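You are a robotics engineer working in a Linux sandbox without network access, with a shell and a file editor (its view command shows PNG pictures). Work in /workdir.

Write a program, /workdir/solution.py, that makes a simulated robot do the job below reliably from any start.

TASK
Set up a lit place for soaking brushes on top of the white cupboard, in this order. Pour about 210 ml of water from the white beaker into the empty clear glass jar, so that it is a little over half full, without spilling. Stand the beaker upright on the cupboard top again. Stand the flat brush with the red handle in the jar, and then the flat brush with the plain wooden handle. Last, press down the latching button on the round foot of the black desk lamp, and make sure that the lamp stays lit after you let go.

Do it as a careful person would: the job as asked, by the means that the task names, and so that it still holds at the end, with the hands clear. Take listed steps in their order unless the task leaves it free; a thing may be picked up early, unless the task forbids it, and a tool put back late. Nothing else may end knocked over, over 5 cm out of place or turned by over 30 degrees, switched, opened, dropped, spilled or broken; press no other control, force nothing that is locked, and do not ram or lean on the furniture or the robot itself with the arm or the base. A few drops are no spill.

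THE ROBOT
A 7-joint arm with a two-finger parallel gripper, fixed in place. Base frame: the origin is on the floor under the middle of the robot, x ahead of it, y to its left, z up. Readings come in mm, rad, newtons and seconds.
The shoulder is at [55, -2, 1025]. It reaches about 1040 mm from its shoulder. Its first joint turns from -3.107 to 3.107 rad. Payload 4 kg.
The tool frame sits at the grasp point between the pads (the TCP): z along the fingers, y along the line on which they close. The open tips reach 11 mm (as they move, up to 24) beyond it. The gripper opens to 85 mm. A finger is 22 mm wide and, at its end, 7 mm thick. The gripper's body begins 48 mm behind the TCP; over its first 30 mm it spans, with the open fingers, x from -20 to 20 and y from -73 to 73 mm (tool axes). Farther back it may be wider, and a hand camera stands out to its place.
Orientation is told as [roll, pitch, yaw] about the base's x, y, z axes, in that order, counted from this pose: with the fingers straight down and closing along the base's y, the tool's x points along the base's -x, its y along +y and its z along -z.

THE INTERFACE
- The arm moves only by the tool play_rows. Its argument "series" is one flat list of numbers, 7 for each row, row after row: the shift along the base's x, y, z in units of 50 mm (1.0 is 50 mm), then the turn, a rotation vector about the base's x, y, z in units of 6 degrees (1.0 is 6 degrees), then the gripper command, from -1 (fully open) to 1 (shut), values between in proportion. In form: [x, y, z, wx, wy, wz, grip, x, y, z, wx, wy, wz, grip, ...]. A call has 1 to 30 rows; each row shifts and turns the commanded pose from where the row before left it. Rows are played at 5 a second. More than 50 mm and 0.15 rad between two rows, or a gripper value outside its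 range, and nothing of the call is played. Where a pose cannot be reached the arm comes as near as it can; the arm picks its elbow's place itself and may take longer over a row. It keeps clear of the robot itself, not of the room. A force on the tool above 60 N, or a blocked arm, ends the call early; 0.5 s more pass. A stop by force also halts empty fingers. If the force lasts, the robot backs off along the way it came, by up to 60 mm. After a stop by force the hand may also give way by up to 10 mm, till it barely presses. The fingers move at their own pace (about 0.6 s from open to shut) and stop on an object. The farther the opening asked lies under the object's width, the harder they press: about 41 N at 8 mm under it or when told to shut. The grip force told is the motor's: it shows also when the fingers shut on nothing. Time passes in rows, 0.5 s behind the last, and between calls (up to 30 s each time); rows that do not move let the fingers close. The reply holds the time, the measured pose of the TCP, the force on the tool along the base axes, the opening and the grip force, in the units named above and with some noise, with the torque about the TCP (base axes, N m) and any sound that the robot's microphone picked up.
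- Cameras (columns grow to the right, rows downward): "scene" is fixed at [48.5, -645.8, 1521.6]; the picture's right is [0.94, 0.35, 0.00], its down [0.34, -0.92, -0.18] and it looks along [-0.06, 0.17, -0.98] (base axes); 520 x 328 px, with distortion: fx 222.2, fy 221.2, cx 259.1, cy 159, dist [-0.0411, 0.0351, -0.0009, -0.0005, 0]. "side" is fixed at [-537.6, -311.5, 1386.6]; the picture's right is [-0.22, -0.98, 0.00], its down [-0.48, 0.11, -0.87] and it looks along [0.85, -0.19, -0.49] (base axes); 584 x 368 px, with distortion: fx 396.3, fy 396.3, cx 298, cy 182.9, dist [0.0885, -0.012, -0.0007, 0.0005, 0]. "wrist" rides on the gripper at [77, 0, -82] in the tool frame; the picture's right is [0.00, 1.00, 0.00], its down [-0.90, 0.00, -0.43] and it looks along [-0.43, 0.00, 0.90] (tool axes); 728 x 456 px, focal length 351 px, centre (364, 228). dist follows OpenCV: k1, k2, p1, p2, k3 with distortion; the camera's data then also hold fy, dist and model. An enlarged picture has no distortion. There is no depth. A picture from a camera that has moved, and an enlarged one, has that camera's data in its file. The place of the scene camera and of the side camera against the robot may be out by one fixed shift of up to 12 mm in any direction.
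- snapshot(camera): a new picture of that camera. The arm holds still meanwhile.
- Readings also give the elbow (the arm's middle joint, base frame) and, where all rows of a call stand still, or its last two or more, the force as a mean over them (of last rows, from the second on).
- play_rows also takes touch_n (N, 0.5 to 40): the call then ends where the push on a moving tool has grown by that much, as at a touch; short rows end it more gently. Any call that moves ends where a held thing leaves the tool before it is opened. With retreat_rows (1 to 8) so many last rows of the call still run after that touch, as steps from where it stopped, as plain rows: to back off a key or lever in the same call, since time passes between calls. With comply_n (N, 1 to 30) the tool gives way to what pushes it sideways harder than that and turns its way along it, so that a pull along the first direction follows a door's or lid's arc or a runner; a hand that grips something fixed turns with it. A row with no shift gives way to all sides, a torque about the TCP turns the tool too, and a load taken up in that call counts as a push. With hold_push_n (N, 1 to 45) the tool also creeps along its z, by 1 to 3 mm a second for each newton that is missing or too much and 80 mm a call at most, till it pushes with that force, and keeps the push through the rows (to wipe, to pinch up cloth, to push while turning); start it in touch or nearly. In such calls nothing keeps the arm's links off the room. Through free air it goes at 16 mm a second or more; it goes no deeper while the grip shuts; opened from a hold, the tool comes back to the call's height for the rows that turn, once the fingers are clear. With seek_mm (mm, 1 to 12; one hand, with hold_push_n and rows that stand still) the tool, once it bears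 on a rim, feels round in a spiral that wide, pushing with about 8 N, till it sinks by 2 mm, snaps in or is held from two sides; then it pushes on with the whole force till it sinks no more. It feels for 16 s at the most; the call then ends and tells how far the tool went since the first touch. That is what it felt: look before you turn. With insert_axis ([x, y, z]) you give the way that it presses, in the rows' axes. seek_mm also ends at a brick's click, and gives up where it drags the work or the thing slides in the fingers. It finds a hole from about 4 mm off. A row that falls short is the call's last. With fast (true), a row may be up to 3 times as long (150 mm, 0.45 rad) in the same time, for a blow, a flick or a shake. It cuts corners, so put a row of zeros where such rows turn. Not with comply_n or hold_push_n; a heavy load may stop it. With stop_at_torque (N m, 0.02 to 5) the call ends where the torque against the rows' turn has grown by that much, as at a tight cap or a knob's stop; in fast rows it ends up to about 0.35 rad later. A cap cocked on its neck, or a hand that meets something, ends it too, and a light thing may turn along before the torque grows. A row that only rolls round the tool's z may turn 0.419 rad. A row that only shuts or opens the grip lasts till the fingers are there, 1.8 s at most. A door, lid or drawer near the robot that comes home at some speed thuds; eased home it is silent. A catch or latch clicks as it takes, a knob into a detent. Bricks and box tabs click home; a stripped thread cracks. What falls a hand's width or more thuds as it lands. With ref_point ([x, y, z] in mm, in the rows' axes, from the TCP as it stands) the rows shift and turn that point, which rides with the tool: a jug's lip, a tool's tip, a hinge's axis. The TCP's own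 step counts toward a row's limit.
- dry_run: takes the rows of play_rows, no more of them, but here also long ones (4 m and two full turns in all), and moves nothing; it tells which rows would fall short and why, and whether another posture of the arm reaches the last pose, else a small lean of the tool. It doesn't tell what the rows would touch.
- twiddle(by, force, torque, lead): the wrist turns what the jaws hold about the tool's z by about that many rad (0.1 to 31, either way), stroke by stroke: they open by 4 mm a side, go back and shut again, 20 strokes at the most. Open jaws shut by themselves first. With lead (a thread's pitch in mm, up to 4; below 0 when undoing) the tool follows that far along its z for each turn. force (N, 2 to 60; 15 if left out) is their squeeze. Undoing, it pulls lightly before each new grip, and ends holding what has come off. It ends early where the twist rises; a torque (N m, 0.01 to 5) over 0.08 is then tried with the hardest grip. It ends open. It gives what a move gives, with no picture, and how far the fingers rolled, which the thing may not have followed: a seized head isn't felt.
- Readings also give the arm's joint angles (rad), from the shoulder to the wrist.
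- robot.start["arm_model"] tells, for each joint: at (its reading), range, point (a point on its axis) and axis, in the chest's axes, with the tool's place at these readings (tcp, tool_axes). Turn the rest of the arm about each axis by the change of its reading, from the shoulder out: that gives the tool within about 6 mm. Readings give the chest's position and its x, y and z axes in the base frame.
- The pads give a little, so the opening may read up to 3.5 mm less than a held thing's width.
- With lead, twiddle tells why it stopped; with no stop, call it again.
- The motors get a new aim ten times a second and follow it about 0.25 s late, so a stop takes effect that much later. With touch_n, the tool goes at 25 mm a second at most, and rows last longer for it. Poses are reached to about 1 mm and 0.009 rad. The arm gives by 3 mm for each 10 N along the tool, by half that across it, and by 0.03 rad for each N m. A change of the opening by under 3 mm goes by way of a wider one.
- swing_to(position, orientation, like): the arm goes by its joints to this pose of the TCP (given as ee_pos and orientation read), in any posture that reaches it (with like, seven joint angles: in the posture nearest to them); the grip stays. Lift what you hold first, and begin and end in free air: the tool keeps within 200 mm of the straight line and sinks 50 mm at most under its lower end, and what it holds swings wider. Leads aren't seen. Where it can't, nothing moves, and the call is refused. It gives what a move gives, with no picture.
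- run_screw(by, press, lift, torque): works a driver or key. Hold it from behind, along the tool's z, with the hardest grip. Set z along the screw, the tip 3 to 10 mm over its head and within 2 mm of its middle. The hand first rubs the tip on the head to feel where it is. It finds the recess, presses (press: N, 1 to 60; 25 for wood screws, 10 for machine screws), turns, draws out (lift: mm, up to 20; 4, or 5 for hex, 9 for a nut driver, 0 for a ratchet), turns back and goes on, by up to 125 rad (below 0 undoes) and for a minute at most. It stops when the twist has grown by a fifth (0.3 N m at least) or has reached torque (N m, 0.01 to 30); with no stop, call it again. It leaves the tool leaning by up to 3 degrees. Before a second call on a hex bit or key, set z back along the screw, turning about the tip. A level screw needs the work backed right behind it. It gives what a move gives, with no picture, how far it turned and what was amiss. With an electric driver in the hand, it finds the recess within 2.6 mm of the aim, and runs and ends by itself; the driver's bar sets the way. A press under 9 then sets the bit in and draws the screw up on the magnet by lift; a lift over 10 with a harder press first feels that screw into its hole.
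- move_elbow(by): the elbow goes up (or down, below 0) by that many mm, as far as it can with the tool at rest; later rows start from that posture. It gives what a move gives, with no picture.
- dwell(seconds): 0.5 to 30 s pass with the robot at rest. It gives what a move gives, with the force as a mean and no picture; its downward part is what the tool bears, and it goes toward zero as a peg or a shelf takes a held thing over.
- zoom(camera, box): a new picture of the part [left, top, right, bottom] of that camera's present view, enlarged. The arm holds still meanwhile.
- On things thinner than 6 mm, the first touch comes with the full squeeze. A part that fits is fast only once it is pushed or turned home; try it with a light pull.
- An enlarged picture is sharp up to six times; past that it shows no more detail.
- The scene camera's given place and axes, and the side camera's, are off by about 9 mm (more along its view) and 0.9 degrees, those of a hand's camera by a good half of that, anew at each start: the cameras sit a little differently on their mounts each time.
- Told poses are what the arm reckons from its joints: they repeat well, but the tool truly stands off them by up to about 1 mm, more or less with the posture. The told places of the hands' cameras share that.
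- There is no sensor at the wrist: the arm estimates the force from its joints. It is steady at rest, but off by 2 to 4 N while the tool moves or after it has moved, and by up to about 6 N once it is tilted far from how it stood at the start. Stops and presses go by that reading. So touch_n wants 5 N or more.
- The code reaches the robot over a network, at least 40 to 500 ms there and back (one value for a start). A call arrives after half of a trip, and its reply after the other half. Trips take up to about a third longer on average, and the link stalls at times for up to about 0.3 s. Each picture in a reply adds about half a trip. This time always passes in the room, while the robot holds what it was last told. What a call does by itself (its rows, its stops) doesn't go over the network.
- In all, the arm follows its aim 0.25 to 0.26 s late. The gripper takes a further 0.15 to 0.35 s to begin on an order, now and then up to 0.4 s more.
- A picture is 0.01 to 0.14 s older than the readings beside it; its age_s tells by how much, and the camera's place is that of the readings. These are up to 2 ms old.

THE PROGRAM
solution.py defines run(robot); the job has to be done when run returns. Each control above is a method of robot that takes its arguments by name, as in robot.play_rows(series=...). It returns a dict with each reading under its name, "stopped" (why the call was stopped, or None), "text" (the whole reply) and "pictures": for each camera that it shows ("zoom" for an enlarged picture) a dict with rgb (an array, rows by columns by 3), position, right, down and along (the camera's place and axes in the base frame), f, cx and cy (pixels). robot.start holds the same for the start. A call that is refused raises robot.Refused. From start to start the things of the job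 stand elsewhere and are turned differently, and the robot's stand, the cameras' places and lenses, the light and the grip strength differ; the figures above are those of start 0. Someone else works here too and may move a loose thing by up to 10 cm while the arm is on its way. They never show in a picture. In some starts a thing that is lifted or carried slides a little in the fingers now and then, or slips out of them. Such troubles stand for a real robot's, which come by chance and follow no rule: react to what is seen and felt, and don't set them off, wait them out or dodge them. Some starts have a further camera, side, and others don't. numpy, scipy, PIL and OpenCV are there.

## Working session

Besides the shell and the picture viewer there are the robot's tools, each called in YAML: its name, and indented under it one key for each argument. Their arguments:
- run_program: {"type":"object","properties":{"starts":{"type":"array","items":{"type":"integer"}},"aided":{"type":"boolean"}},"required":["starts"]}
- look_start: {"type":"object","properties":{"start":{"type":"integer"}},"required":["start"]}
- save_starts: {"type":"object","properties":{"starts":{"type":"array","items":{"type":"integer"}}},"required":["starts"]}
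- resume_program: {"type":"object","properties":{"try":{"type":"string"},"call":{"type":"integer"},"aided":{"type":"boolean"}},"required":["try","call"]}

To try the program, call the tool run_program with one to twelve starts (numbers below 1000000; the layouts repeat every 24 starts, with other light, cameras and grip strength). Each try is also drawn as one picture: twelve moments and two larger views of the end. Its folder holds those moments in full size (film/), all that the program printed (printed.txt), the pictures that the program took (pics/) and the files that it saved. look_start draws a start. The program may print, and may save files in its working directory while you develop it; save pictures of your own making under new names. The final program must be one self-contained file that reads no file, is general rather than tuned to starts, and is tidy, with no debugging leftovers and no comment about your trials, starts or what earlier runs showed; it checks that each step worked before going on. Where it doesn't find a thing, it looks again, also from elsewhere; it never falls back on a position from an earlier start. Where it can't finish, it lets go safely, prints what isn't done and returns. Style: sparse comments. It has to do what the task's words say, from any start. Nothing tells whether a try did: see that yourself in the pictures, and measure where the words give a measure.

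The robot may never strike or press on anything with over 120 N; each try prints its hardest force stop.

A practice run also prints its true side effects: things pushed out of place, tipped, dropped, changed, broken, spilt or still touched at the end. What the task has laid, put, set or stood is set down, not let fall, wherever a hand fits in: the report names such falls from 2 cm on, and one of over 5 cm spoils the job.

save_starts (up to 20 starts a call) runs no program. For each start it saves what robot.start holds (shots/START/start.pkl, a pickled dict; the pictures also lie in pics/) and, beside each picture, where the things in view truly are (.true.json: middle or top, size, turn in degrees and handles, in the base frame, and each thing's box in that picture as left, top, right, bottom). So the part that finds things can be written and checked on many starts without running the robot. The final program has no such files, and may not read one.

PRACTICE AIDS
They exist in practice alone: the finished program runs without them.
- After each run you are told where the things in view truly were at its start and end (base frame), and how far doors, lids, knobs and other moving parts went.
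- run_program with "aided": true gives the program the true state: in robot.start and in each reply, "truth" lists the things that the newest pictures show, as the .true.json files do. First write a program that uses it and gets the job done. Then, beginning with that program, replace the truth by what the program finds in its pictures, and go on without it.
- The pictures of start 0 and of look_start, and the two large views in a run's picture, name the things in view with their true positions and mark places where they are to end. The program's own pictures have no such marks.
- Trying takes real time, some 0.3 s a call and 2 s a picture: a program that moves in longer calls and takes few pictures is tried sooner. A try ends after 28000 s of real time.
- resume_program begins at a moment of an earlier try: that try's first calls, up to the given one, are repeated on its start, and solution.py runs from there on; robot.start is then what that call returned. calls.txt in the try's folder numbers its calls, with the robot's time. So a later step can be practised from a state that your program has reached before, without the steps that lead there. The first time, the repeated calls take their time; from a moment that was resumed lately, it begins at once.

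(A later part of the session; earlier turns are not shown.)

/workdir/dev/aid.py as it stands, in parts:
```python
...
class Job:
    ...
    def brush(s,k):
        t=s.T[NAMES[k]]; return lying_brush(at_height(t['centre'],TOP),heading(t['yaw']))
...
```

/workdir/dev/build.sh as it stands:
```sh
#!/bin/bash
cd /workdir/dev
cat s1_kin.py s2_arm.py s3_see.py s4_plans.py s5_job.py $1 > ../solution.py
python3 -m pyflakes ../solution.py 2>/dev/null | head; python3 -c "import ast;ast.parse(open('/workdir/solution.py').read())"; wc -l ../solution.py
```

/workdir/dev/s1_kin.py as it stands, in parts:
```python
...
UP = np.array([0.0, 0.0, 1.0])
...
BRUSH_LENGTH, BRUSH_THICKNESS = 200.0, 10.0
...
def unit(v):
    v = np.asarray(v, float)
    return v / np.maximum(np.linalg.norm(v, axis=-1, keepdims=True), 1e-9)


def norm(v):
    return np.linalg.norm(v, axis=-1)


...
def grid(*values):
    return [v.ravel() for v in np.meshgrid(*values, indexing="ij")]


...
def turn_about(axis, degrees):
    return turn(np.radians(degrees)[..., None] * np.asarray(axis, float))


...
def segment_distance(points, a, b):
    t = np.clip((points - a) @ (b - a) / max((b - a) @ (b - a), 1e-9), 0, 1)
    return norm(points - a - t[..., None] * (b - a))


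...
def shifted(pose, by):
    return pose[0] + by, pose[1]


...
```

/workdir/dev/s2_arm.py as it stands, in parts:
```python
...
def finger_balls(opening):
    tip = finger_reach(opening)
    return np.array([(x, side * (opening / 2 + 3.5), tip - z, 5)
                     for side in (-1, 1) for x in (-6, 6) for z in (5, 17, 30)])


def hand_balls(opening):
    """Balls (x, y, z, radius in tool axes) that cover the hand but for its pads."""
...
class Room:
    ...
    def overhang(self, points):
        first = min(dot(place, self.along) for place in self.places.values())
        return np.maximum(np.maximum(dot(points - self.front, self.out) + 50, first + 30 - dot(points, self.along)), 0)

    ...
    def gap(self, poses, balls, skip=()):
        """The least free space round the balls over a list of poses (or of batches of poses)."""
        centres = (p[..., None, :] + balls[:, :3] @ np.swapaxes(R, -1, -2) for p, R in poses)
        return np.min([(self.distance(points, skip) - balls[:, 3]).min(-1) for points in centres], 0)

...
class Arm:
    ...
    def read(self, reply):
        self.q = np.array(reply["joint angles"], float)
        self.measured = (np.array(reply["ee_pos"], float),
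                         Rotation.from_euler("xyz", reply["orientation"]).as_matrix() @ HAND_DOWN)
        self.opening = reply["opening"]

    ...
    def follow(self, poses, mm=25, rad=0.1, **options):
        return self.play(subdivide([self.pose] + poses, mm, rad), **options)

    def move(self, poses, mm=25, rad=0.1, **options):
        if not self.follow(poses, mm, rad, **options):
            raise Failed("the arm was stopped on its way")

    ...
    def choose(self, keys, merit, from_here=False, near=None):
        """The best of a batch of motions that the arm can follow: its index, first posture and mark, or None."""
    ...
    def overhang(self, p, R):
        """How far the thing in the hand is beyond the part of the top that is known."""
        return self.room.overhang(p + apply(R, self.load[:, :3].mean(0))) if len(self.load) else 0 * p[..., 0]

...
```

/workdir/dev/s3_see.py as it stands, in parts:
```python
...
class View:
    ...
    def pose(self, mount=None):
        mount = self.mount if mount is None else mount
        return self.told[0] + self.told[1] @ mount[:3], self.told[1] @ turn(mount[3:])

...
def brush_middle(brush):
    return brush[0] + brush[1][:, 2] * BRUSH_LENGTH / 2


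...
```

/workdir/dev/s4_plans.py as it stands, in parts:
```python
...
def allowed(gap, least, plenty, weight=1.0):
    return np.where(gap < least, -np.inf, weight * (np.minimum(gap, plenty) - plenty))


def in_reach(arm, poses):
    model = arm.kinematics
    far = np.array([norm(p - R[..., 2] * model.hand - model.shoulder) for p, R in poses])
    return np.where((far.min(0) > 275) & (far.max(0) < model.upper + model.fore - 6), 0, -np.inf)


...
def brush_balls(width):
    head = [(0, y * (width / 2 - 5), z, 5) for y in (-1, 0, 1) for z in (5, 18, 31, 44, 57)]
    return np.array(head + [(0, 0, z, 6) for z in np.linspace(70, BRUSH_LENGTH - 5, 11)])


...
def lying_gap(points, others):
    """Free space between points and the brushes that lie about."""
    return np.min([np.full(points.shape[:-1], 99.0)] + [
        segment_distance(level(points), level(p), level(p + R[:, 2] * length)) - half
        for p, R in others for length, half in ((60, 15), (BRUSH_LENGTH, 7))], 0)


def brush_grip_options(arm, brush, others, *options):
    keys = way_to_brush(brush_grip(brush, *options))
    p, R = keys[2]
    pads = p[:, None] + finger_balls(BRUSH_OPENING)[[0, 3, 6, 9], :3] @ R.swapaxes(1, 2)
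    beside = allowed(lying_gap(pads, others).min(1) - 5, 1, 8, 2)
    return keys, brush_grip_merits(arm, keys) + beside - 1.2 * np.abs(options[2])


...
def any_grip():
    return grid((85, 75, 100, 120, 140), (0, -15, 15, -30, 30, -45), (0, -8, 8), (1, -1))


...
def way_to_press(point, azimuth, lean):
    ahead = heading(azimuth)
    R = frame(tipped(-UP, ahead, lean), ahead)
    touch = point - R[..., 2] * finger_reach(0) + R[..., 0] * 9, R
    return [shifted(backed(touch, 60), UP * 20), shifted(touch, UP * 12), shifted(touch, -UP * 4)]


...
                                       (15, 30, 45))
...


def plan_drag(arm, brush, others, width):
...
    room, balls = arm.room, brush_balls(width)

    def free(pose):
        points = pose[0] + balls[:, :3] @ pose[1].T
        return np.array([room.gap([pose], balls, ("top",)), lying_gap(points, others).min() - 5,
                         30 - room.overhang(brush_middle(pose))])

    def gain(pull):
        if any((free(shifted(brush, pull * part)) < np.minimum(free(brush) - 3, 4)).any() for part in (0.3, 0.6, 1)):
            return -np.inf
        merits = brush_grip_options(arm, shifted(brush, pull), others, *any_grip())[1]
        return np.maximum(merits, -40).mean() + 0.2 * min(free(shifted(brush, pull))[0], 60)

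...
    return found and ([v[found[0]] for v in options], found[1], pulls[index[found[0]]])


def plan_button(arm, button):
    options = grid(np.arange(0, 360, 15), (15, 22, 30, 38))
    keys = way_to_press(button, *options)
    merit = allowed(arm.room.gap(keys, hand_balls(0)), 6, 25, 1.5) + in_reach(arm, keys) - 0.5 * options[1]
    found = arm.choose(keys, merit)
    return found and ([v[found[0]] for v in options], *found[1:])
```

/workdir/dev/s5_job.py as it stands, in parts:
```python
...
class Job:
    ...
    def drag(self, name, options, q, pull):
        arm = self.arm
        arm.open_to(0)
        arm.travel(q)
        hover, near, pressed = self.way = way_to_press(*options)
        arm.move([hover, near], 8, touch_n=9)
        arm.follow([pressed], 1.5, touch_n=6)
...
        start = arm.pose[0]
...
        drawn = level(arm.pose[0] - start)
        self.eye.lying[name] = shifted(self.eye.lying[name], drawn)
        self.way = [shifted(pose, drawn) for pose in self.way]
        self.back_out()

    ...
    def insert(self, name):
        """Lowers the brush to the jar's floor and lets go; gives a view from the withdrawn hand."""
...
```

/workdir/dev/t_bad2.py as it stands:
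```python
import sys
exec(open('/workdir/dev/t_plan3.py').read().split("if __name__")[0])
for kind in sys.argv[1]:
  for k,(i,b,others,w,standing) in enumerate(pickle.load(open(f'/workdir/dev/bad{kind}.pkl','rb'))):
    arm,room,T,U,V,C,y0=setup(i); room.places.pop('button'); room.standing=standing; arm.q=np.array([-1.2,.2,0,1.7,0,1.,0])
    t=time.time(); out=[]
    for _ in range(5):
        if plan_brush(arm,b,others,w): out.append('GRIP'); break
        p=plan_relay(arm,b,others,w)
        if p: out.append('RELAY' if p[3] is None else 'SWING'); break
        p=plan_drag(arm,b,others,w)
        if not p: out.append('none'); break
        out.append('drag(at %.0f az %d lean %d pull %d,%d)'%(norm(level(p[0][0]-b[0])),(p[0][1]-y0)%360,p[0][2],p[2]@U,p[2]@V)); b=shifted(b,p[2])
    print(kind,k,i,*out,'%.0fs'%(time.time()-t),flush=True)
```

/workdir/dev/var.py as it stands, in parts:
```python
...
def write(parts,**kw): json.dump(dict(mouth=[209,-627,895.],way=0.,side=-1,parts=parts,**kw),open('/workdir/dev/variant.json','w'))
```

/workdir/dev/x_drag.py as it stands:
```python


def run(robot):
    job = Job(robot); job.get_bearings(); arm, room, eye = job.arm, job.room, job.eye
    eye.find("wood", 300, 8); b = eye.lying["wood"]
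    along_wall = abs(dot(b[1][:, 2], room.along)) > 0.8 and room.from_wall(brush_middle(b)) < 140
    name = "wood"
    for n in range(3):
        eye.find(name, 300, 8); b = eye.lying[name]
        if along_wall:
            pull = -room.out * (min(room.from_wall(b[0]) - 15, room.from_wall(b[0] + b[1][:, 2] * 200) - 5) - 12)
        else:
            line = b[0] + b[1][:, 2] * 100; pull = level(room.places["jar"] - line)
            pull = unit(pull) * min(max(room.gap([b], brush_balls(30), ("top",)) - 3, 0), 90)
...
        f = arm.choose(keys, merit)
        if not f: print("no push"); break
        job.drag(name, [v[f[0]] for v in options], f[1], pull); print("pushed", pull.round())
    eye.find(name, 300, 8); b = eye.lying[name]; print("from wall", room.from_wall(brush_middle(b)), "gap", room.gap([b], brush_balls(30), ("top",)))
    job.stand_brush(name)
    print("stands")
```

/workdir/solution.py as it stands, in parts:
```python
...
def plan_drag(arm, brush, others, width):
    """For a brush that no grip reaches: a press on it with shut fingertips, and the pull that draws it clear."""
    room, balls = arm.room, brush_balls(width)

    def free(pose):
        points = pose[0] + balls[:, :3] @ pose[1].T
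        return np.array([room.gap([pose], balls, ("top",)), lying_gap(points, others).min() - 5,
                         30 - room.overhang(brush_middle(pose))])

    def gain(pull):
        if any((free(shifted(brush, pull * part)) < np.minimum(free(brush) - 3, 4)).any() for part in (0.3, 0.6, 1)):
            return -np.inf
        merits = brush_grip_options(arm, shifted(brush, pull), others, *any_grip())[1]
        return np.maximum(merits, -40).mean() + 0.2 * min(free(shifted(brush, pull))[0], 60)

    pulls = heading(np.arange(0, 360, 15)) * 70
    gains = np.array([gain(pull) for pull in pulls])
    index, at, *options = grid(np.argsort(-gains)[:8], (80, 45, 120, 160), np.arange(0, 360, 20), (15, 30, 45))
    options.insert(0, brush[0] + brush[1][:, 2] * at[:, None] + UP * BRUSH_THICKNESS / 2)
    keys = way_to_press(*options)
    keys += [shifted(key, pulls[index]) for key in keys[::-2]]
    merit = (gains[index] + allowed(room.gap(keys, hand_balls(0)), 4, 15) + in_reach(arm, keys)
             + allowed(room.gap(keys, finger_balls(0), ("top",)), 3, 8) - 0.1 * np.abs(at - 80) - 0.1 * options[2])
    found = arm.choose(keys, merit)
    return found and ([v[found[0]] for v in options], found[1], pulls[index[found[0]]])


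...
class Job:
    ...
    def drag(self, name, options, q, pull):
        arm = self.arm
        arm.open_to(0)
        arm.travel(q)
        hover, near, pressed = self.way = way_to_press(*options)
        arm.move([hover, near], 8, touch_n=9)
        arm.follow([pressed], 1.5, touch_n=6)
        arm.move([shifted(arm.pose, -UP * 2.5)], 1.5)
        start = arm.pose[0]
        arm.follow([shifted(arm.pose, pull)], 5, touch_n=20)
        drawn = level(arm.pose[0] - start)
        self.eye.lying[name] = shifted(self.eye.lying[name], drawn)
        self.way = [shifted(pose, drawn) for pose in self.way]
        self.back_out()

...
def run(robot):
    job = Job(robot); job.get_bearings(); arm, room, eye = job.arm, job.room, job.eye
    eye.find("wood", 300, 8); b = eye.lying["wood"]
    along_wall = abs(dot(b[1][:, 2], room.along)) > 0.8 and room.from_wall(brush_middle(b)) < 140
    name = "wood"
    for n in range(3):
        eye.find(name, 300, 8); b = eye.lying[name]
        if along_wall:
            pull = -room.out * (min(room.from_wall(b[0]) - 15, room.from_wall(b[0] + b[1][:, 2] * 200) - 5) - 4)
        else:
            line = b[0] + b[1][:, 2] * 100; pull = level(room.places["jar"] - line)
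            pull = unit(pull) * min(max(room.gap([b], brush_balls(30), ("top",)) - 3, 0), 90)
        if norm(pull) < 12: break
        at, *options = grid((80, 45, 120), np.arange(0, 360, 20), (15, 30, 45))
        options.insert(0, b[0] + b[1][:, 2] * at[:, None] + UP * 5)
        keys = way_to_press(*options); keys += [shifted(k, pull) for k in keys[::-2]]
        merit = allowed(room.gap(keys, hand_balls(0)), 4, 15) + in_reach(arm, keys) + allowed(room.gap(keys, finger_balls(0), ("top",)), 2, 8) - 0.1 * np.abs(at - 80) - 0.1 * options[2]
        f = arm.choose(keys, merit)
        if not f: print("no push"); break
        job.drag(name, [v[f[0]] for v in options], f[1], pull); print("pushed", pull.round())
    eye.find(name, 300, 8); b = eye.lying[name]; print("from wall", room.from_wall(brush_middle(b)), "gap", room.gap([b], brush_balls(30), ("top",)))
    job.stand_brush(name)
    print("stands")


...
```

```bash
cd /workdir/dev; python3 - <<'E'
s=open('s4_plans.py').read()
a=s.index('def plan_drag'); b=s.index('def plan_button')
s=s[:a]+'''def drag_options(arm, brush, pulls):
    """Shut fingertips that come down on the top behind a brush and sweep it along."""
    tip, (_, across, axis) = brush[0], brush[1].T
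    index, at, behind, *options = grid(np.arange(len(pulls)), (85, 105, 130, 160), (12, 16, 22), np.arange(0, 360, 20),
                                       (15, 30, 45))
    beside = -across * (behind * np.sign(pulls[index] @ across))[:, None]
    options.insert(0, tip + axis * at[:, None] + beside - UP * BRUSH_THICKNESS / 2)
    hover, near, _ = way_to_press(*options)
    p, R = down = shifted(near, -UP * 12)
    keys = [hover, near, down, shifted(down, pulls[index]), shifted(hover, pulls[index])]
    fingers = p[:, None] + finger_balls(0)[:, :3] @ R.swapaxes(1, 2)
    merit = (allowed(segment_distance(fingers, tip, tip + axis * BRUSH_LENGTH).min(1) - 11, 1.5, 4)
             + allowed(arm.room.gap(keys, finger_balls(0), ("top",)), 2, 8) + in_reach(arm, keys)
             + allowed(arm.room.gap(keys, hand_balls(0)), 4, 15) - 0.2 * (at - 85) - 0.1 * options[2] - 0.1 * behind)
    return index, options, keys, merit


def plan_drag(arm, brush, others, width):
    """For a brush that no grip reaches: a sweep of the fingertips that draws it clear."""
    room, balls = arm.room, brush_balls(width)

    def free(pose):
        points = pose[0] + balls[:, :3] @ pose[1].T
        return np.array([room.gap([pose], balls, ("top",)), lying_gap(points, others).min() - 5,
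                         30 - room.overhang(brush_middle(pose))])

    def gain(pull):
        if any((free(shifted(brush, pull * part)) < np.minimum(free(brush) - 3, 4)).any() for part in (0.3, 0.6, 1)):
            return -np.inf
        merits = brush_grip_options(arm, shifted(brush, pull), others, *any_grip())[1]
        return np.maximum(merits, -40).mean() + 0.2 * min(free(shifted(brush, pull))[0], 60)

    pulls = 70 * turn_about(UP, np.add.outer((0, 180), (0, -20, 20, -40, 40)).ravel()) @ brush[1][:, 1]
    index, options, keys, merit = drag_options(arm, brush, pulls)
    found = arm.choose(keys, merit + np.array([gain(pull) for pull in pulls])[index])
    return found and ([v[found[0]] for v in options], found[1], pulls[index[found[0]]])


'''+s[b:]
open('s4_plans.py','w').write(s)
s=open('s5_job.py').read()
s=s.replace("""        arm.move([shifted(arm.pose, -UP * 2.5)], 1.5)
        start = arm.pose[0]
        arm.follow([shifted(arm.pose, pull)], 5, touch_n=20)
""","""        arm.move([shifted(arm.pose, UP * 2)], 2)
        start = arm.pose[0]
        arm.follow([shifted(arm.pose, pull)], 5, touch_n=9)
""")
open('s5_job.py','w').write(s)
s=open('x_drag.py').read()
a=s.index("        at, *options"); b=s.index("        f = arm.choose")
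s=s[:a]+"        pull = pull + unit(pull) * 4\n        _, options, keys, merit = drag_options(arm, b, pull[None])\n"+s[b:]
s=s.replace("if norm(pull) < 12: break","if norm(pull) < 12 or n == 2: break").replace("- 5) - 4)","- 5) - 12)")
open('x_drag.py','w').write(s)
E
python3 t_bad2.py ACB | cut -c1-150; ./build.sh "x_drag.py trace.py"
```

```text
A 0 0 drag(at 86 az 340 lean 30 pull -65,24) RELAY 3s
A 1 0 drag(at 86 az 0 lean 15 pull -61,33) RELAY 4s
A 2 1 drag(at 88 az 35 lean 45 pull -60,34) GRIP 3s
A 3 4 drag(at 88 az 260 lean 45 pull 35,60) RELAY 3s
A 4 4 drag(at 88 az 280 lean 45 pull -42,55) GRIP 3s
A 5 5 drag(at 88 az 275 lean 45 pull -20,66) RELAY 3s
A 6 11 drag(at 88 az 320 lean 45 pull -31,62) GRIP 3s
A 7 14 drag(at 88 az 255 lean 45 pull 7,69) GRIP 3s
A 8 15 none 3s
C 0 0 drag(at 86 az 340 lean 15 pull -61,33) RELAY 3s
C 1 0 drag(at 86 az 340 lean 15 pull -61,32) RELAY 3s
C 2 8 none 3s
C 3 10 drag(at 161 az 215 lean 30 pull 60,34) GRIP 3s
C 4 10 drag(at 162 az 215 lean 45 pull 51,47) RELAY 4s
C 5 12 none 3s
C 6 18 drag(at 88 az 275 lean 45 pull 44,53) RELAY 4s
C 7 22 none 3s
B 0 2 SWING 2s
B 1 4 none 3s
B 2 4 none 3s
B 3 4 none 3s
B 4 4 SWING 2s
B 5 5 none 2s
B 6 5 drag(at 88 az 335 lean 45 pull 0,-69) drag(at 132 az 315 lean 45 pull 0,69) drag(at 88 az 335 lean 45 pull 0,-69) drag(at 132 az 315 lean 45 pul
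B 7 5 none 3s
B 8 7 SWING 3s
B 9 8 SWING 2s
B 10 8 none 3s
B 11 10 SWING 3s
B 12 11 none 3s
B 13 12 drag(at 161 az 240 lean 30 pull 12,68) RELAY 4s
B 14 13 SWING 2s
B 15 13 none 3s
B 16 13 none 4s
B 17 13 none 4s
B 18 14 drag(at 161 az 335 lean 30 pull 2,69) GRIP 4s
B 19 14 drag(at 161 az 315 lean 30 pull -2,69) GRIP 4s
B 20 16 SWING 3s
B 21 17 none 3s
B 22 19 SWING 3s
B 23 21 none 4s
B 24 21 none 3s
B 25 21 SWING 3s
B 26 23 none 3s
1918 ../solution.py
```

run_program:
  starts: [182,172,183,178]
  aided: true

```text
start 182: the program ran to its end; ended at 125 s after 68 calls; force stops 0; side effects: none; picture: runs/037_start182/film.png
truly, at the start (base frame, mm): white beaker middle [209.0, -363.0, 860.0], turned -65.0 degrees; water jar middle [342.0, -556.0, 847.0], turned -12.0 degrees; supply cupboard top top [529.0, -246.0, 800.0], turned -135.0 degrees; red flat brush middle [584.0, -191.0, 805.0], turned -31.0 degrees; water jar top [342.0, -556.0, 805.0], turned -12.0 degrees; wooden paste brush middle [616.0, -364.0, 805.0], turned 43.0 degrees; desk lamp switch middle [715.0, -144.0, 822.0], slid to -0.0 (shut 0.0, open 2.0); paint rag middle [396.0, -289.0, 801.0], its own corners [[250.0, -290.0, 801.0], [387.0, -429.0, 801.0], [528.0, -292.0, 802.0], [392.0, -153.0, 802.0]], 100% lying open
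truly, at the end (base frame, mm): white beaker middle [209.0, -363.0, 860.0], turned -65.0 degrees; water jar middle [342.0, -556.0, 847.0], turned -12.0 degrees; supply cupboard top top [529.0, -246.0, 800.0], turned -135.0 degrees; red flat brush middle [584.0, -191.0, 805.0], turned -31.0 degrees; water jar top [342.0, -556.0, 805.0], turned -12.0 degrees; wooden paste brush middle [631.0, -379.0, 805.0], turned 45.0 degrees; desk lamp switch middle [715.0, -144.0, 822.0], slid to -0.0 (shut 0.0, open 2.0); paint rag middle [396.0, -289.0, 801.0], its own corners [[250.0, -290.0, 801.0], [387.0, -429.0, 801.0], [528.0, -292.0, 802.0], [392.0, -153.0, 802.0]], 100% lying open; desk lamp middle [697.0, -60.0, 1028.0], turned -135.0 degrees
truly, parts that move: desk lamp switch slides from 0 (shut) to 2 (open) mm: -0 at the start, -0 to -0 on the way, -0 at the end
pushed [ 20. -20.  -0.]
pushed [ 12. -12.  -0.]
from wall 34.669413570192205 gap 19.862096213608027
Trying again: the wooden brush cannot be gripped where it lies.
Trying again: the wooden brush cannot be gripped where it lies.
Trying again: the wooden brush cannot be gripped where it lies.
Trying again: the wooden brush cannot be gripped where it lies.
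Trying again: the wooden brush cannot be gripped where it lies.
Trying again: the wooden brush cannot be gripped where it lies.
Trying again: the wooden brush cannot be gripped where it lies.
Traceback (most recent call last):
  File "solution.py", line 1916, in run
    try: _run(_Robot(robot))
         ~~~~^^^^^^^^^^^^^^^
  File "solution.py", line 1846, in run
    job.stand_brush(name)
    ~~~~~~~~~~~~~~~^^^^^^
  File "solution.py", line 1868, in g
    try: r = f(*a, **k)
             ~^^^^^^^^^
  File "solution.py", line 1621, in stand_brush
    self.persist(attempt, 8)
    ~~~~~~~~~~~~^^^^^^^^^^^^
  File "solution.py", line 1438, in persist
    return step(attempt)
  File "solution.py", line 1617, in attempt
    self.fetch(name)
    ~~~~~~~~~~^^^^^^
  File "solution.py", line 1868, in g
    try: r = f(*a, **k)
             ~^^^^^^^^^
  File "solution.py", line 1648, in fetch
    raise Failed(f"{TITLES[name]} cannot be gripped where it lies")
<run_path>.Failed: the wooden brush cannot be gripped where it lies

start 172: the program ran to its end; ended at 148 s after 72 calls; force stops 0; side effects: none; picture: runs/037_start172/film.png
truly, at the start (base frame, mm): white beaker middle [67.0, -451.0, 860.0], turned 47.0 degrees; water jar middle [145.0, -621.0, 847.0], turned 152.0 degrees; supply cupboard top top [400.0, -498.0, 800.0], turned 180.0 degrees; red flat brush middle [471.0, -467.0, 805.0], turned 109.0 degrees; water jar top [145.0, -621.0, 805.0], turned 152.0 degrees; wooden paste brush middle [366.0, -640.0, 805.0], turned 10.0 degrees; desk lamp switch middle [603.0, -558.0, 822.0], slid to -0.0 (shut 0.0, open 2.0); paint rag middle [275.0, -434.0, 801.0], its own corners [[171.0, -332.0, 801.0], [170.0, -527.0, 801.0], [366.0,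 -529.0, 802.0], [368.0, -335.0, 802.0]], 100% lying open
truly, at the end (base frame, mm): white beaker middle [67.0, -451.0, 860.0], turned 47.0 degrees; water jar middle [145.0, -621.0, 847.0], turned 152.0 degrees; supply cupboard top top [400.0, -498.0, 800.0], turned 180.0 degrees; red flat brush middle [471.0, -467.0, 805.0], turned 109.0 degrees; water jar top [145.0, -621.0, 805.0], turned 152.0 degrees; wooden paste brush middle [121.0, -634.0, 891.0], turned 28.0 degrees; desk lamp switch middle [603.0, -558.0, 822.0], slid to -0.0 (shut 0.0, open 2.0); paint rag middle [275.0, -434.0, 801.0], its own corners [[171.0, -332.0, 801.0], [170.0, -527.0, 801.0], [366.0, -529.0, 802.0], [368.0, -335.0, 802.0]], 100% lying open; desk lamp middle [650.0, -486.0, 1028.0], turned 180.0 degrees
truly, parts that move: desk lamp switch slides from 0 (shut) to 2 (open) mm: -0 at the start, -0 to -0 on the way, -0 at the end; right supply cupboard door turns from 0 (shut) to 108 (open) degrees: 0 at the start, 0 to 0 on the way, 0 at the end
pushed [  0. -29.  -0.]
pushed [  0. -23.  -0.]
from wall 44.29312287269914 gap 22.16699039231395
stands

start 183: the program ran to its end; ended at 130 s after 72 calls; force stops 0; side effects: none; picture: runs/037_start183/film.png
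truly, at the start (base frame, mm): white beaker middle [392.0, -496.0, 860.0], turned 10.0 degrees; water jar middle [482.0, -377.0, 847.0], turned -121.0 degrees; supply cupboard top top [529.0, -175.0, 800.0], turned -135.0 degrees; red flat brush middle [565.0, -70.0, 805.0], turned -21.0 degrees; water jar top [482.0, -377.0, 805.0], turned -121.0 degrees; wooden paste brush middle [615.0, -278.0, 805.0], turned 64.0 degrees; desk lamp switch middle [715.0, -74.0, 822.0], slid to -0.0 (shut 0.0, open 2.0)
truly, at the end (base frame, mm): white beaker middle [392.0, -496.0, 860.0], turned 10.0 degrees; water jar middle [482.0, -377.0, 847.0], turned -121.0 degrees; supply cupboard top top [529.0, -175.0, 800.0], turned -135.0 degrees; red flat brush middle [565.0, -70.0, 805.0], turned -21.0 degrees; water jar top [482.0, -377.0, 805.0], turned -121.0 degrees; wooden paste brush middle [477.0, -400.0, 887.0], turned 75.0 degrees; desk lamp switch middle [715.0, -74.0, 822.0], slid to -0.0 (shut 0.0, open 2.0); paint rag middle [396.0, -218.0, 801.0], its own corners [[250.0, -220.0, 801.0], [387.0, -358.0, 801.0], [528.0, -221.0, 802.0], [392.0, -83.0, 802.0]], 100% lying open; desk lamp middle [697.0, 10.0, 1028.0], turned -135.0 degrees
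truly, parts that move: desk lamp switch slides from 0 (shut) to 2 (open) mm: -0 at the start, -0 to -0 on the way, -0 at the end; right supply cupboard door turns from 0 (shut) to 108 (open) degrees: 0 at the start, 0 to 0 on the way, 0 at the end
pushed [ 16. -16.  -0.]
from wall 57.89790297259509 gap 19.526184904822912
stands

start 178: the program ran to its end; ended at 132 s after 66 calls; force stops 0; side effects: none; picture: runs/037_start178/film.png
truly, at the start (base frame, mm): white beaker middle [200.0, -355.0, 860.0], turned 154.0 degrees; water jar middle [386.0, -509.0, 847.0], turned -103.0 degrees; supply cupboard top top [494.0, -211.0, 800.0], turned -135.0 degrees; red flat brush middle [567.0, -106.0, 805.0], turned -53.0 degrees; water jar top [386.0, -509.0, 805.0], turned -103.0 degrees; wooden paste brush middle [519.0, -265.0, 805.0], turned 107.0 degrees; desk lamp switch middle [680.0, -109.0, 822.0], slid to -0.0 (shut 0.0, open 2.0)
truly, at the end (base frame, mm): white beaker middle [200.0, -355.0, 860.0], turned 154.0 degrees; water jar middle [386.0, -509.0, 847.0], turned -103.0 degrees; supply cupboard top top [494.0, -211.0, 800.0], turned -135.0 degrees; red flat brush middle [567.0, -106.0, 805.0], turned -53.0 degrees; water jar top [386.0, -509.0, 805.0], turned -103.0 degrees; wooden paste brush middle [366.0, -522.0, 887.0], turned 31.0 degrees; paint rag middle [360.0, -254.0, 801.0], its own corners [[214.0, -255.0, 801.0], [351.0, -394.0, 801.0], [492.0, -256.0, 801.0], [356.0, -118.0, 802.0]], 100% lying open; desk lamp middle [662.0, -25.0, 1028.0], turned -135.0 degrees
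truly, parts that move: desk lamp switch slides from 0 (shut) to 2 (open) mm: -0 at the start, -0 to -0 on the way, -0 at the end; left supply cupboard door turns from 0 (shut) to 108 (open) degrees: 0 at the start, 0 to 0 on the way, 0 at the end; right supply cupboard door turns from 0 (shut) to 108 (open) degrees: 0 at the start, 0 to 0 on the way, 0 at the end
pushed [-26. -48.  -0.]
pushed [-37. -80.  -0.]
from wall 163.2682938405878 gap 110.52232427091252
stands
```

```bash
cd /workdir/runs; for r in $(ls -d 037_*); do echo $r; grep -E "> drag|plan_relay|plan_drag|TRUTH|! " $r/out.txt | cut -c1-130 | head -14; done
```

```text
037_start172
   33 > drag wood ([ 376.75 -615.34  800.  ],320,30) [-1.24  0.69  0.    1.5  -0.52  0.55  0.93] [  0.0
   55  TRUTH wooden paste brush [366.0, -640.0, 805.0] -> [367.0, -646.0, 805.0] 10.0 1
   55 > drag wood ([ 377.74 -621.2   800.  ],320,30) [-1.24  0.7   0.    1.48 -0.51  0.56  0.92] [  0.0
   74  TRUTH wooden paste brush [367.0, -646.0, 805.0] -> [368.0, -654.0, 805.0] 10.0 1
   77   = plan_relay ([ 466.35 -637.05  805 -> None 2.5s
   77   = plan_drag ([ 466.35 -637.05  805 -> (([ 386.33 -673.18  800.  ],260,45),[-0.83  0.83  0.    1.44  1.13  0.67 -1.78],[-11
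   77   > drag wood ([ 386.33 -673.18  800.  ],260,45) [-0.83  0.83  0.    1.44  1.13  0.67 -1.78] [-11.9
  104    TRUTH wooden paste brush [368.0, -654.0, 805.0] -> [357.0, -595.0, 805.0] 7.0 3
  126    TRUTH wooden paste brush [357.0, -595.0, 805.0] -> [259.0, -554.0, 1026.0] 30.0 44
  129   TRUTH wooden paste brush [259.0, -554.0, 1026.0] -> [104.0, -644.0, 1021.0] 29.0 61
  145   TRUTH wooden paste brush [104.0, -644.0, 1021.0] -> [121.0, -634.0, 891.0] 28.0 59
037_start178
   35 > drag wood ([ 530.23 -245.88  800.  ],340,15) [-0.51  0.48  0.    1.77 -0.07  0.64  0.21] [-26.3
   54  TRUTH wooden paste brush [519.0, -265.0, 805.0] -> [496.0, -272.0, 805.0] 86.0 3
   54 > drag wood ([ 514.16 -258.4   800.  ],340,15) [-0.56  0.46  0.    1.79 -0.09  0.63  0.27] [-37.3
   74  TRUTH wooden paste brush [496.0, -272.0, 805.0] -> [487.0, -271.0, 805.0] 74.0 3
  106    TRUTH wooden paste brush [487.0, -271.0, 805.0] -> [434.0, -380.0, 1024.0] 51.0 42
  111   TRUTH wooden paste brush [434.0, -380.0, 1024.0] -> [346.0, -532.0, 1023.0] 29.0 64
  128   TRUTH wooden paste brush [346.0, -532.0, 1023.0] -> [366.0, -522.0, 887.0] 31.0 55
037_start182
   33 > drag wood ([ 612.19 -336.35  800.  ],20,45) [-0.97  0.78  0.    1.56 -1.06  0.9   2.06] [ 19.99
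   57  TRUTH wooden paste brush [616.0, -364.0, 805.0] -> [628.0, -375.0, 805.0] 46.0 3
   57 > drag wood ([ 622.83 -347.62  800.  ],0,45) [-0.88  0.67  0.    1.82 -1.44  0.58  2.12] [ 12.3 -
   80   = plan_relay ([ 701.31 -306.38  805 -> None 2.6s
   80   = plan_drag ([ 701.31 -306.38  805 -> None 
   80   ! fetch Failed('the wooden brush cannot be gripped where it lies')
   87   = plan_relay ([ 701.36 -306.2   805 -> None 2.5s
   87   = plan_drag ([ 701.36 -306.2   805 -> None 
   87   ! fetch Failed('the wooden brush cannot be gripped where it lies')
   94   = plan_relay ([ 701.52 -306.05  805 -> None 2.1s
   94   = plan_drag ([ 701.52 -306.05  805 -> None 
   94   ! fetch Failed('the wooden brush cannot be gripped where it lies')
  100   = plan_relay ([ 701.14 -305.85  805 -> None 2.3s
  100   = plan_drag ([ 701.14 -305.85  805 -> None 
037_start183
   33 > drag wood ([ 602.34 -254.72  800.  ],260,15) [-0.29  0.77  0.    1.21  0.29  1.15 -1.57] [ 15.9
   56  TRUTH wooden paste brush [615.0, -278.0, 805.0] -> [623.0, -285.0, 805.0] 65.0 3
   58   = plan_relay ([ 665.46 -193.83  805 -> ((75,0,-8,1),[-0.43  0.7   0.    1.14  0.    1.16 -1.57],([ 704.88 -200.7   805.  ]
   88    TRUTH wooden paste brush [623.0, -285.0, 805.0] -> [612.0, -233.0, 805.0] 20.0 3
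  110    TRUTH wooden paste brush [612.0, -233.0, 805.0] -> [482.0, -237.0, 1006.0] 90.0 53
  112   TRUTH wooden paste brush [482.0, -237.0, 1006.0] -> [470.0, -423.0, 1021.0] 75.0 61
  127   TRUTH wooden paste brush [470.0, -423.0, 1021.0] -> [477.0, -400.0, 887.0] 75.0 55
```

```bash
cd /workdir/dev; python3 - <<'E'
s=open('s4_plans.py').read()
s=s.replace("""    index, at, behind, *options = grid(np.arange(len(pulls)), (85, 105, 130, 160), (12, 16, 22), np.arange(0, 360, 20),
                                       (15, 30, 45))
""","""    index, at, behind, *options = grid(np.arange(len(pulls)), (85, 105, 130, 160), (12, 14.5, 18, 22),
                                       np.arange(0, 360, 20), (15, 30, 38, 45))
""")
open('s4_plans.py','w').write(s)
s=open('x_drag.py').read()
s=s.replace("def run(robot):","_product = product\nproduct = lambda a, b: _product((False,), b)\n\ndef run(robot):").replace("    for n in range(3):","    for n in range(3 if along_wall else 0):")
open('x_drag.py','w').write(s)
E
python3 t_bad2.py AC | cut -c1-150; ./build.sh "x_drag.py trace.py"
```

```text
A 0 0 drag(at 87 az 340 lean 30 pull -65,24) RELAY 4s
A 1 0 drag(at 86 az 340 lean 15 pull -61,33) RELAY 4s
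A 2 1 drag(at 88 az 15 lean 38 pull -60,34) GRIP 4s
A 3 4 drag(at 88 az 260 lean 45 pull 35,60) RELAY 4s
A 4 4 drag(at 88 az 280 lean 45 pull -42,55) GRIP 4s
A 5 5 drag(at 88 az 275 lean 45 pull -20,66) RELAY 4s
A 6 11 drag(at 88 az 320 lean 45 pull -31,62) GRIP 3s
A 7 14 drag(at 88 az 255 lean 45 pull 7,69) GRIP 3s
A 8 15 none 3s
C 0 0 drag(at 87 az 340 lean 15 pull -61,33) RELAY 4s
C 1 0 drag(at 86 az 340 lean 15 pull -61,32) RELAY 4s
C 2 8 none 4s
C 3 10 drag(at 161 az 215 lean 30 pull 60,34) GRIP 3s
C 4 10 drag(at 162 az 215 lean 45 pull 51,47) RELAY 4s
C 5 12 none 3s
C 6 18 drag(at 88 az 275 lean 45 pull 44,53) RELAY 4s
C 7 22 none 3s
1921 ../solution.py
```

run_program:
  starts: [182,178,175,183]
  aided: true

```text
start 182: the program ran to its end; ended at 128 s after 65 calls; force stops 0; side effects: none; picture: runs/038_start182/film.png
truly, at the start (base frame, mm): white beaker middle [209.0, -363.0, 860.0], turned -65.0 degrees; water jar middle [342.0, -556.0, 847.0], turned -12.0 degrees; supply cupboard top top [529.0, -246.0, 800.0], turned -135.0 degrees; red flat brush middle [584.0, -191.0, 805.0], turned -31.0 degrees; water jar top [342.0, -556.0, 805.0], turned -12.0 degrees; wooden paste brush middle [616.0, -364.0, 805.0], turned 43.0 degrees; desk lamp switch middle [715.0, -144.0, 822.0], slid to -0.0 (shut 0.0, open 2.0); paint rag middle [396.0, -289.0, 801.0], its own corners [[250.0, -290.0, 801.0], [387.0, -429.0, 801.0], [528.0, -292.0, 802.0], [392.0, -153.0, 802.0]], 100% lying open
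truly, at the end (base frame, mm): white beaker middle [209.0, -363.0, 860.0], turned -65.0 degrees; water jar middle [342.0, -556.0, 847.0], turned -12.0 degrees; supply cupboard top top [529.0, -246.0, 800.0], turned -135.0 degrees; red flat brush middle [584.0, -191.0, 805.0], turned -31.0 degrees; water jar top [342.0, -556.0, 805.0], turned -12.0 degrees; wooden paste brush middle [332.0, -577.0, 887.0], turned 61.0 degrees; paint rag middle [396.0, -289.0, 801.0], its own corners [[250.0, -290.0, 801.0], [387.0, -429.0, 801.0], [528.0, -292.0, 802.0], [392.0, -153.0, 802.0]], 100% lying open
truly, parts that move: desk lamp switch slides from 0 (shut) to 2 (open) mm: -0 at the start, -0 to -0 on the way, -0 at the end; right supply cupboard door turns from 0 (shut) to 108 (open) degrees: 0 at the start, 0 to 0 on the way, 0 at the end
pushed [ 20. -20.  -0.]
from wall 42.7064020426979 gap 23.638326560427288
stands

start 178: the program ran to its end; ended at 128 s after 63 calls; force stops 0; side effects: none; picture: runs/038_start178/film.png
truly, at the start (base frame, mm): white beaker middle [200.0, -355.0, 860.0], turned 154.0 degrees; water jar middle [386.0, -509.0, 847.0], turned -103.0 degrees; supply cupboard top top [494.0, -211.0, 800.0], turned -135.0 degrees; red flat brush middle [567.0, -106.0, 805.0], turned -53.0 degrees; water jar top [386.0, -509.0, 805.0], turned -103.0 degrees; wooden paste brush middle [519.0, -265.0, 805.0], turned 107.0 degrees; desk lamp switch middle [680.0, -109.0, 822.0], slid to -0.0 (shut 0.0, open 2.0)
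truly, at the end (base frame, mm): white beaker middle [200.0, -355.0, 860.0], turned 154.0 degrees; water jar middle [386.0, -509.0, 847.0], turned -103.0 degrees; supply cupboard top top [494.0, -211.0, 800.0], turned -135.0 degrees; red flat brush middle [567.0, -106.0, 805.0], turned -53.0 degrees; water jar top [386.0, -509.0, 805.0], turned -103.0 degrees; wooden paste brush middle [365.0, -519.0, 887.0], turned 21.0 degrees; paint rag middle [360.0, -254.0, 801.0], its own corners [[214.0, -255.0, 801.0], [351.0, -394.0, 801.0], [492.0, -256.0, 802.0], [356.0, -118.0, 802.0]], 100% lying open; desk lamp middle [662.0, -25.0, 1028.0], turned -135.0 degrees
truly, parts that move: desk lamp switch slides from 0 (shut) to 2 (open) mm: -0 at the start, -0 to -0 on the way, -0 at the end; right supply cupboard door turns from 0 (shut) to 108 (open) degrees: 0 at the start, 0 to 0 on the way, 0 at the end; left supply cupboard door turns from 0 (shut) to 108 (open) degrees: 0 at the start, 0 to 0 on the way, 0 at the end
from wall 143.9206664844956 gap 54.06932458894681
stands

start 175: the program ran to its end; ended at 120 s after 62 calls; force stops 0; side effects: none; picture: runs/038_start175/film.png
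truly, at the start (base frame, mm): white beaker middle [228.0, -372.0, 860.0], turned -3.0 degrees; water jar middle [335.0, -453.0, 847.0], turned 13.0 degrees; supply cupboard top top [494.0, -140.0, 800.0], turned -135.0 degrees; red flat brush middle [590.0, -141.0, 805.0], turned 129.0 degrees; water jar top [335.0, -453.0, 805.0], turned 13.0 degrees; wooden paste brush middle [482.0, -255.0, 806.0], turned 125.0 degrees; desk lamp switch middle [680.0, -38.0, 822.0], slid to -0.0 (shut 0.0, open 2.0); paint rag middle [360.0, -183.0, 801.0], its own corners [[214.0, -184.0, 801.0], [351.0, -323.0, 801.0], [492.0, -186.0, 802.0], [356.0, -47.0, 802.0]], 100% lying open
truly, at the end (base frame, mm): white beaker middle [228.0, -372.0, 860.0], turned -3.0 degrees; water jar middle [336.0, -451.0, 847.0], turned 13.0 degrees; supply cupboard top top [494.0, -140.0, 800.0], turned -135.0 degrees; red flat brush middle [590.0, -141.0, 805.0], turned 129.0 degrees; water jar top [336.0, -451.0, 805.0], turned 13.0 degrees; wooden paste brush middle [322.0, -475.0, 891.0], turned 59.0 degrees; paint rag middle [360.0, -183.0, 801.0], its own corners [[214.0, -184.0, 801.0], [351.0, -323.0, 801.0], [492.0, -186.0, 802.0], [356.0, -47.0, 802.0]], 100% lying open
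truly, parts that move: desk lamp switch slides from 0 (shut) to 2 (open) mm: -0 at the start, -0 to -0 on the way, -0 at the end; right supply cupboard door turns from 0 (shut) to 108 (open) degrees: 0 at the start, 0 to 0 on the way, 0 at the end
from wall 128.63126520558336 gap 28.999124178569048
stands

start 183: the program ran to its end; ended at 139 s after 75 calls; force stops 0; side effects: none; picture: runs/038_start183/film.png
truly, at the start (base frame, mm): white beaker middle [392.0, -496.0, 860.0], turned 10.0 degrees; water jar middle [482.0, -377.0, 847.0], turned -121.0 degrees; supply cupboard top top [529.0, -175.0, 800.0], turned -135.0 degrees; red flat brush middle [565.0, -70.0, 805.0], turned -21.0 degrees; water jar top [482.0, -377.0, 805.0], turned -121.0 degrees; wooden paste brush middle [615.0, -278.0, 805.0], turned 64.0 degrees; desk lamp switch middle [715.0, -74.0, 822.0], slid to -0.0 (shut 0.0, open 2.0)
truly, at the end (base frame, mm): white beaker middle [392.0, -496.0, 860.0], turned 10.0 degrees; water jar middle [483.0, -376.0, 847.0], turned -121.0 degrees; supply cupboard top top [529.0, -175.0, 800.0], turned -135.0 degrees; red flat brush middle [565.0, -70.0, 805.0], turned -21.0 degrees; water jar top [483.0, -376.0, 805.0], turned -121.0 degrees; wooden paste brush middle [475.0, -402.0, 891.0], turned 75.0 degrees; desk lamp switch middle [715.0, -74.0, 822.0], slid to -0.0 (shut 0.0, open 2.0); paint rag middle [396.0, -218.0, 801.0], its own corners [[250.0, -220.0, 801.0], [387.0, -358.0, 801.0], [528.0, -221.0, 802.0], [392.0, -83.0, 802.0]], 100% lying open; desk lamp middle [697.0, 10.0, 1028.0], turned -135.0 degrees
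truly, parts that move: desk lamp switch slides from 0 (shut) to 2 (open) mm: -0 at the start, -0 to -0 on the way, -0 at the end; right supply cupboard door turns from 0 (shut) to 108 (open) degrees: 0 at the start, 0 to 0 on the way, 0 at the end
pushed [ 16. -15.  -0.]
from wall 58.3030306354334 gap 20.0831915783711
stands
```

```bash
cd /workdir/runs; for r in $(ls -d 038_*); do echo $r; grep -E "> drag|plan_relay|plan_drag|TRUTH|! |> lay" $r/out.txt | cut -c1-120 | head -12; done
```

```text
038_start175
   37   = plan_relay ([ 423.84 -172.5   805 -> ((85,0,0,1),[-0.53  0.48  0.    1.53 -0.    1.13 -0.42],([ 546.71 -182.46
   61   > lay ([ 546.71 -182.46  805.  ],R)
   74    TRUTH wooden paste brush [482.0, -255.0, 806.0] -> [470.0, -247.0, 805.0] 40.0 0
   96    TRUTH wooden paste brush [470.0, -247.0, 805.0] -> [406.0, -331.0, 1005.0] 60.0 52
  100   TRUTH wooden paste brush [406.0, -331.0, 1005.0] -> [311.0, -494.0, 1021.0] 59.0 61
  116   TRUTH wooden paste brush [311.0, -494.0, 1021.0] -> [322.0, -475.0, 891.0] 59.0 59
038_start178
   36   = plan_relay ([ 490.04 -169.26  805 -> ((85,0,0,1),[-0.51  0.57  0.    1.37 -0.    1.2  -0.77],([ 549.74 -200.75
   61   > lay ([ 549.74 -200.75  805.  ],R)
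   75    TRUTH wooden paste brush [519.0, -265.0, 805.0] -> [501.0, -287.0, 805.0] 60.0 3
  100    TRUTH wooden paste brush [501.0, -287.0, 805.0] -> [458.0, -386.0, 1006.0] 60.0 53
  106   TRUTH wooden paste brush [458.0, -386.0, 1006.0] -> [342.0, -520.0, 1023.0] 15.0 64
  124   TRUTH wooden paste brush [342.0, -520.0, 1023.0] -> [365.0, -519.0, 887.0] 21.0 55
038_start182
   32 > drag wood ([ 612.14 -336.62  800.  ],0,38) [-0.82  0.63  0.    1.76 -1.1   0.53  1.73] [ 19.63 
   53  TRUTH wooden paste brush [616.0, -364.0, 805.0] -> [625.0, -373.0, 805.0] 43.0 3
   56   = plan_relay ([ 698.59 -304.29  805 -> None 
   56   = plan_drag ([ 698.59 -304.29  805 -> (([ 650.89 -378.    800.  ],320,45),[-0.83  0.71 -0.5   1.87 -1.11 -0.46  
   56   > drag wood ([ 650.89 -378.    800.  ],320,45) [-0.83  0.71 -0.5   1.87 -1.11 -0.46  1.11] [-69.4
   82    TRUTH wooden paste brush [625.0, -373.0, 805.0] -> [580.0, -358.0, 805.0] 40.0 3
  106    TRUTH wooden paste brush [580.0, -358.0, 805.0] -> [414.0, -432.0, 1007.0] 59.0 53
  111   TRUTH wooden paste brush [414.0, -432.0, 1007.0] -> [319.0, -595.0, 1022.0] 59.0 62
  126   TRUTH wooden paste brush [319.0, -595.0, 1022.0] -> [332.0, -577.0, 887.0] 61.0 55
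038_start183
   33 > drag wood ([ 602.46 -254.96  800.  ],260,15) [-0.29  0.77  0.    1.21  0.29  1.15 -1.57] [ 15.5
   55  TRUTH wooden paste brush [615.0, -278.0, 805.0] -> [623.0, -284.0, 805.0] 65.0 3
   58   = plan_relay ([ 665.41 -193.45  805 -> ((75,0,-8,1),[-0.43  0.7   0.    1.14  0.    1.16 -1.58],([ 704.74 -200.6
   80   > lay ([ 704.74 -200.67  805.  ],R)
   95    TRUTH wooden paste brush [623.0, -284.0, 805.0] -> [612.0, -235.0, 805.0] 20.0 3
  116    TRUTH wooden paste brush [612.0, -235.0, 805.0] -> [483.0, -235.0, 1004.0] 89.0 53
  120   TRUTH wooden paste brush [483.0, -235.0, 1004.0] -> [471.0, -422.0, 1020.0] 75.0 61
  136   TRUTH wooden paste brush [471.0, -422.0, 1020.0] -> [475.0, -402.0, 891.0] 75.0 59
```

```bash
cd /workdir/dev; ./build.sh trace.py; awk 'length>120' s*_*.py
```

```text
1895 ../solution.py
```

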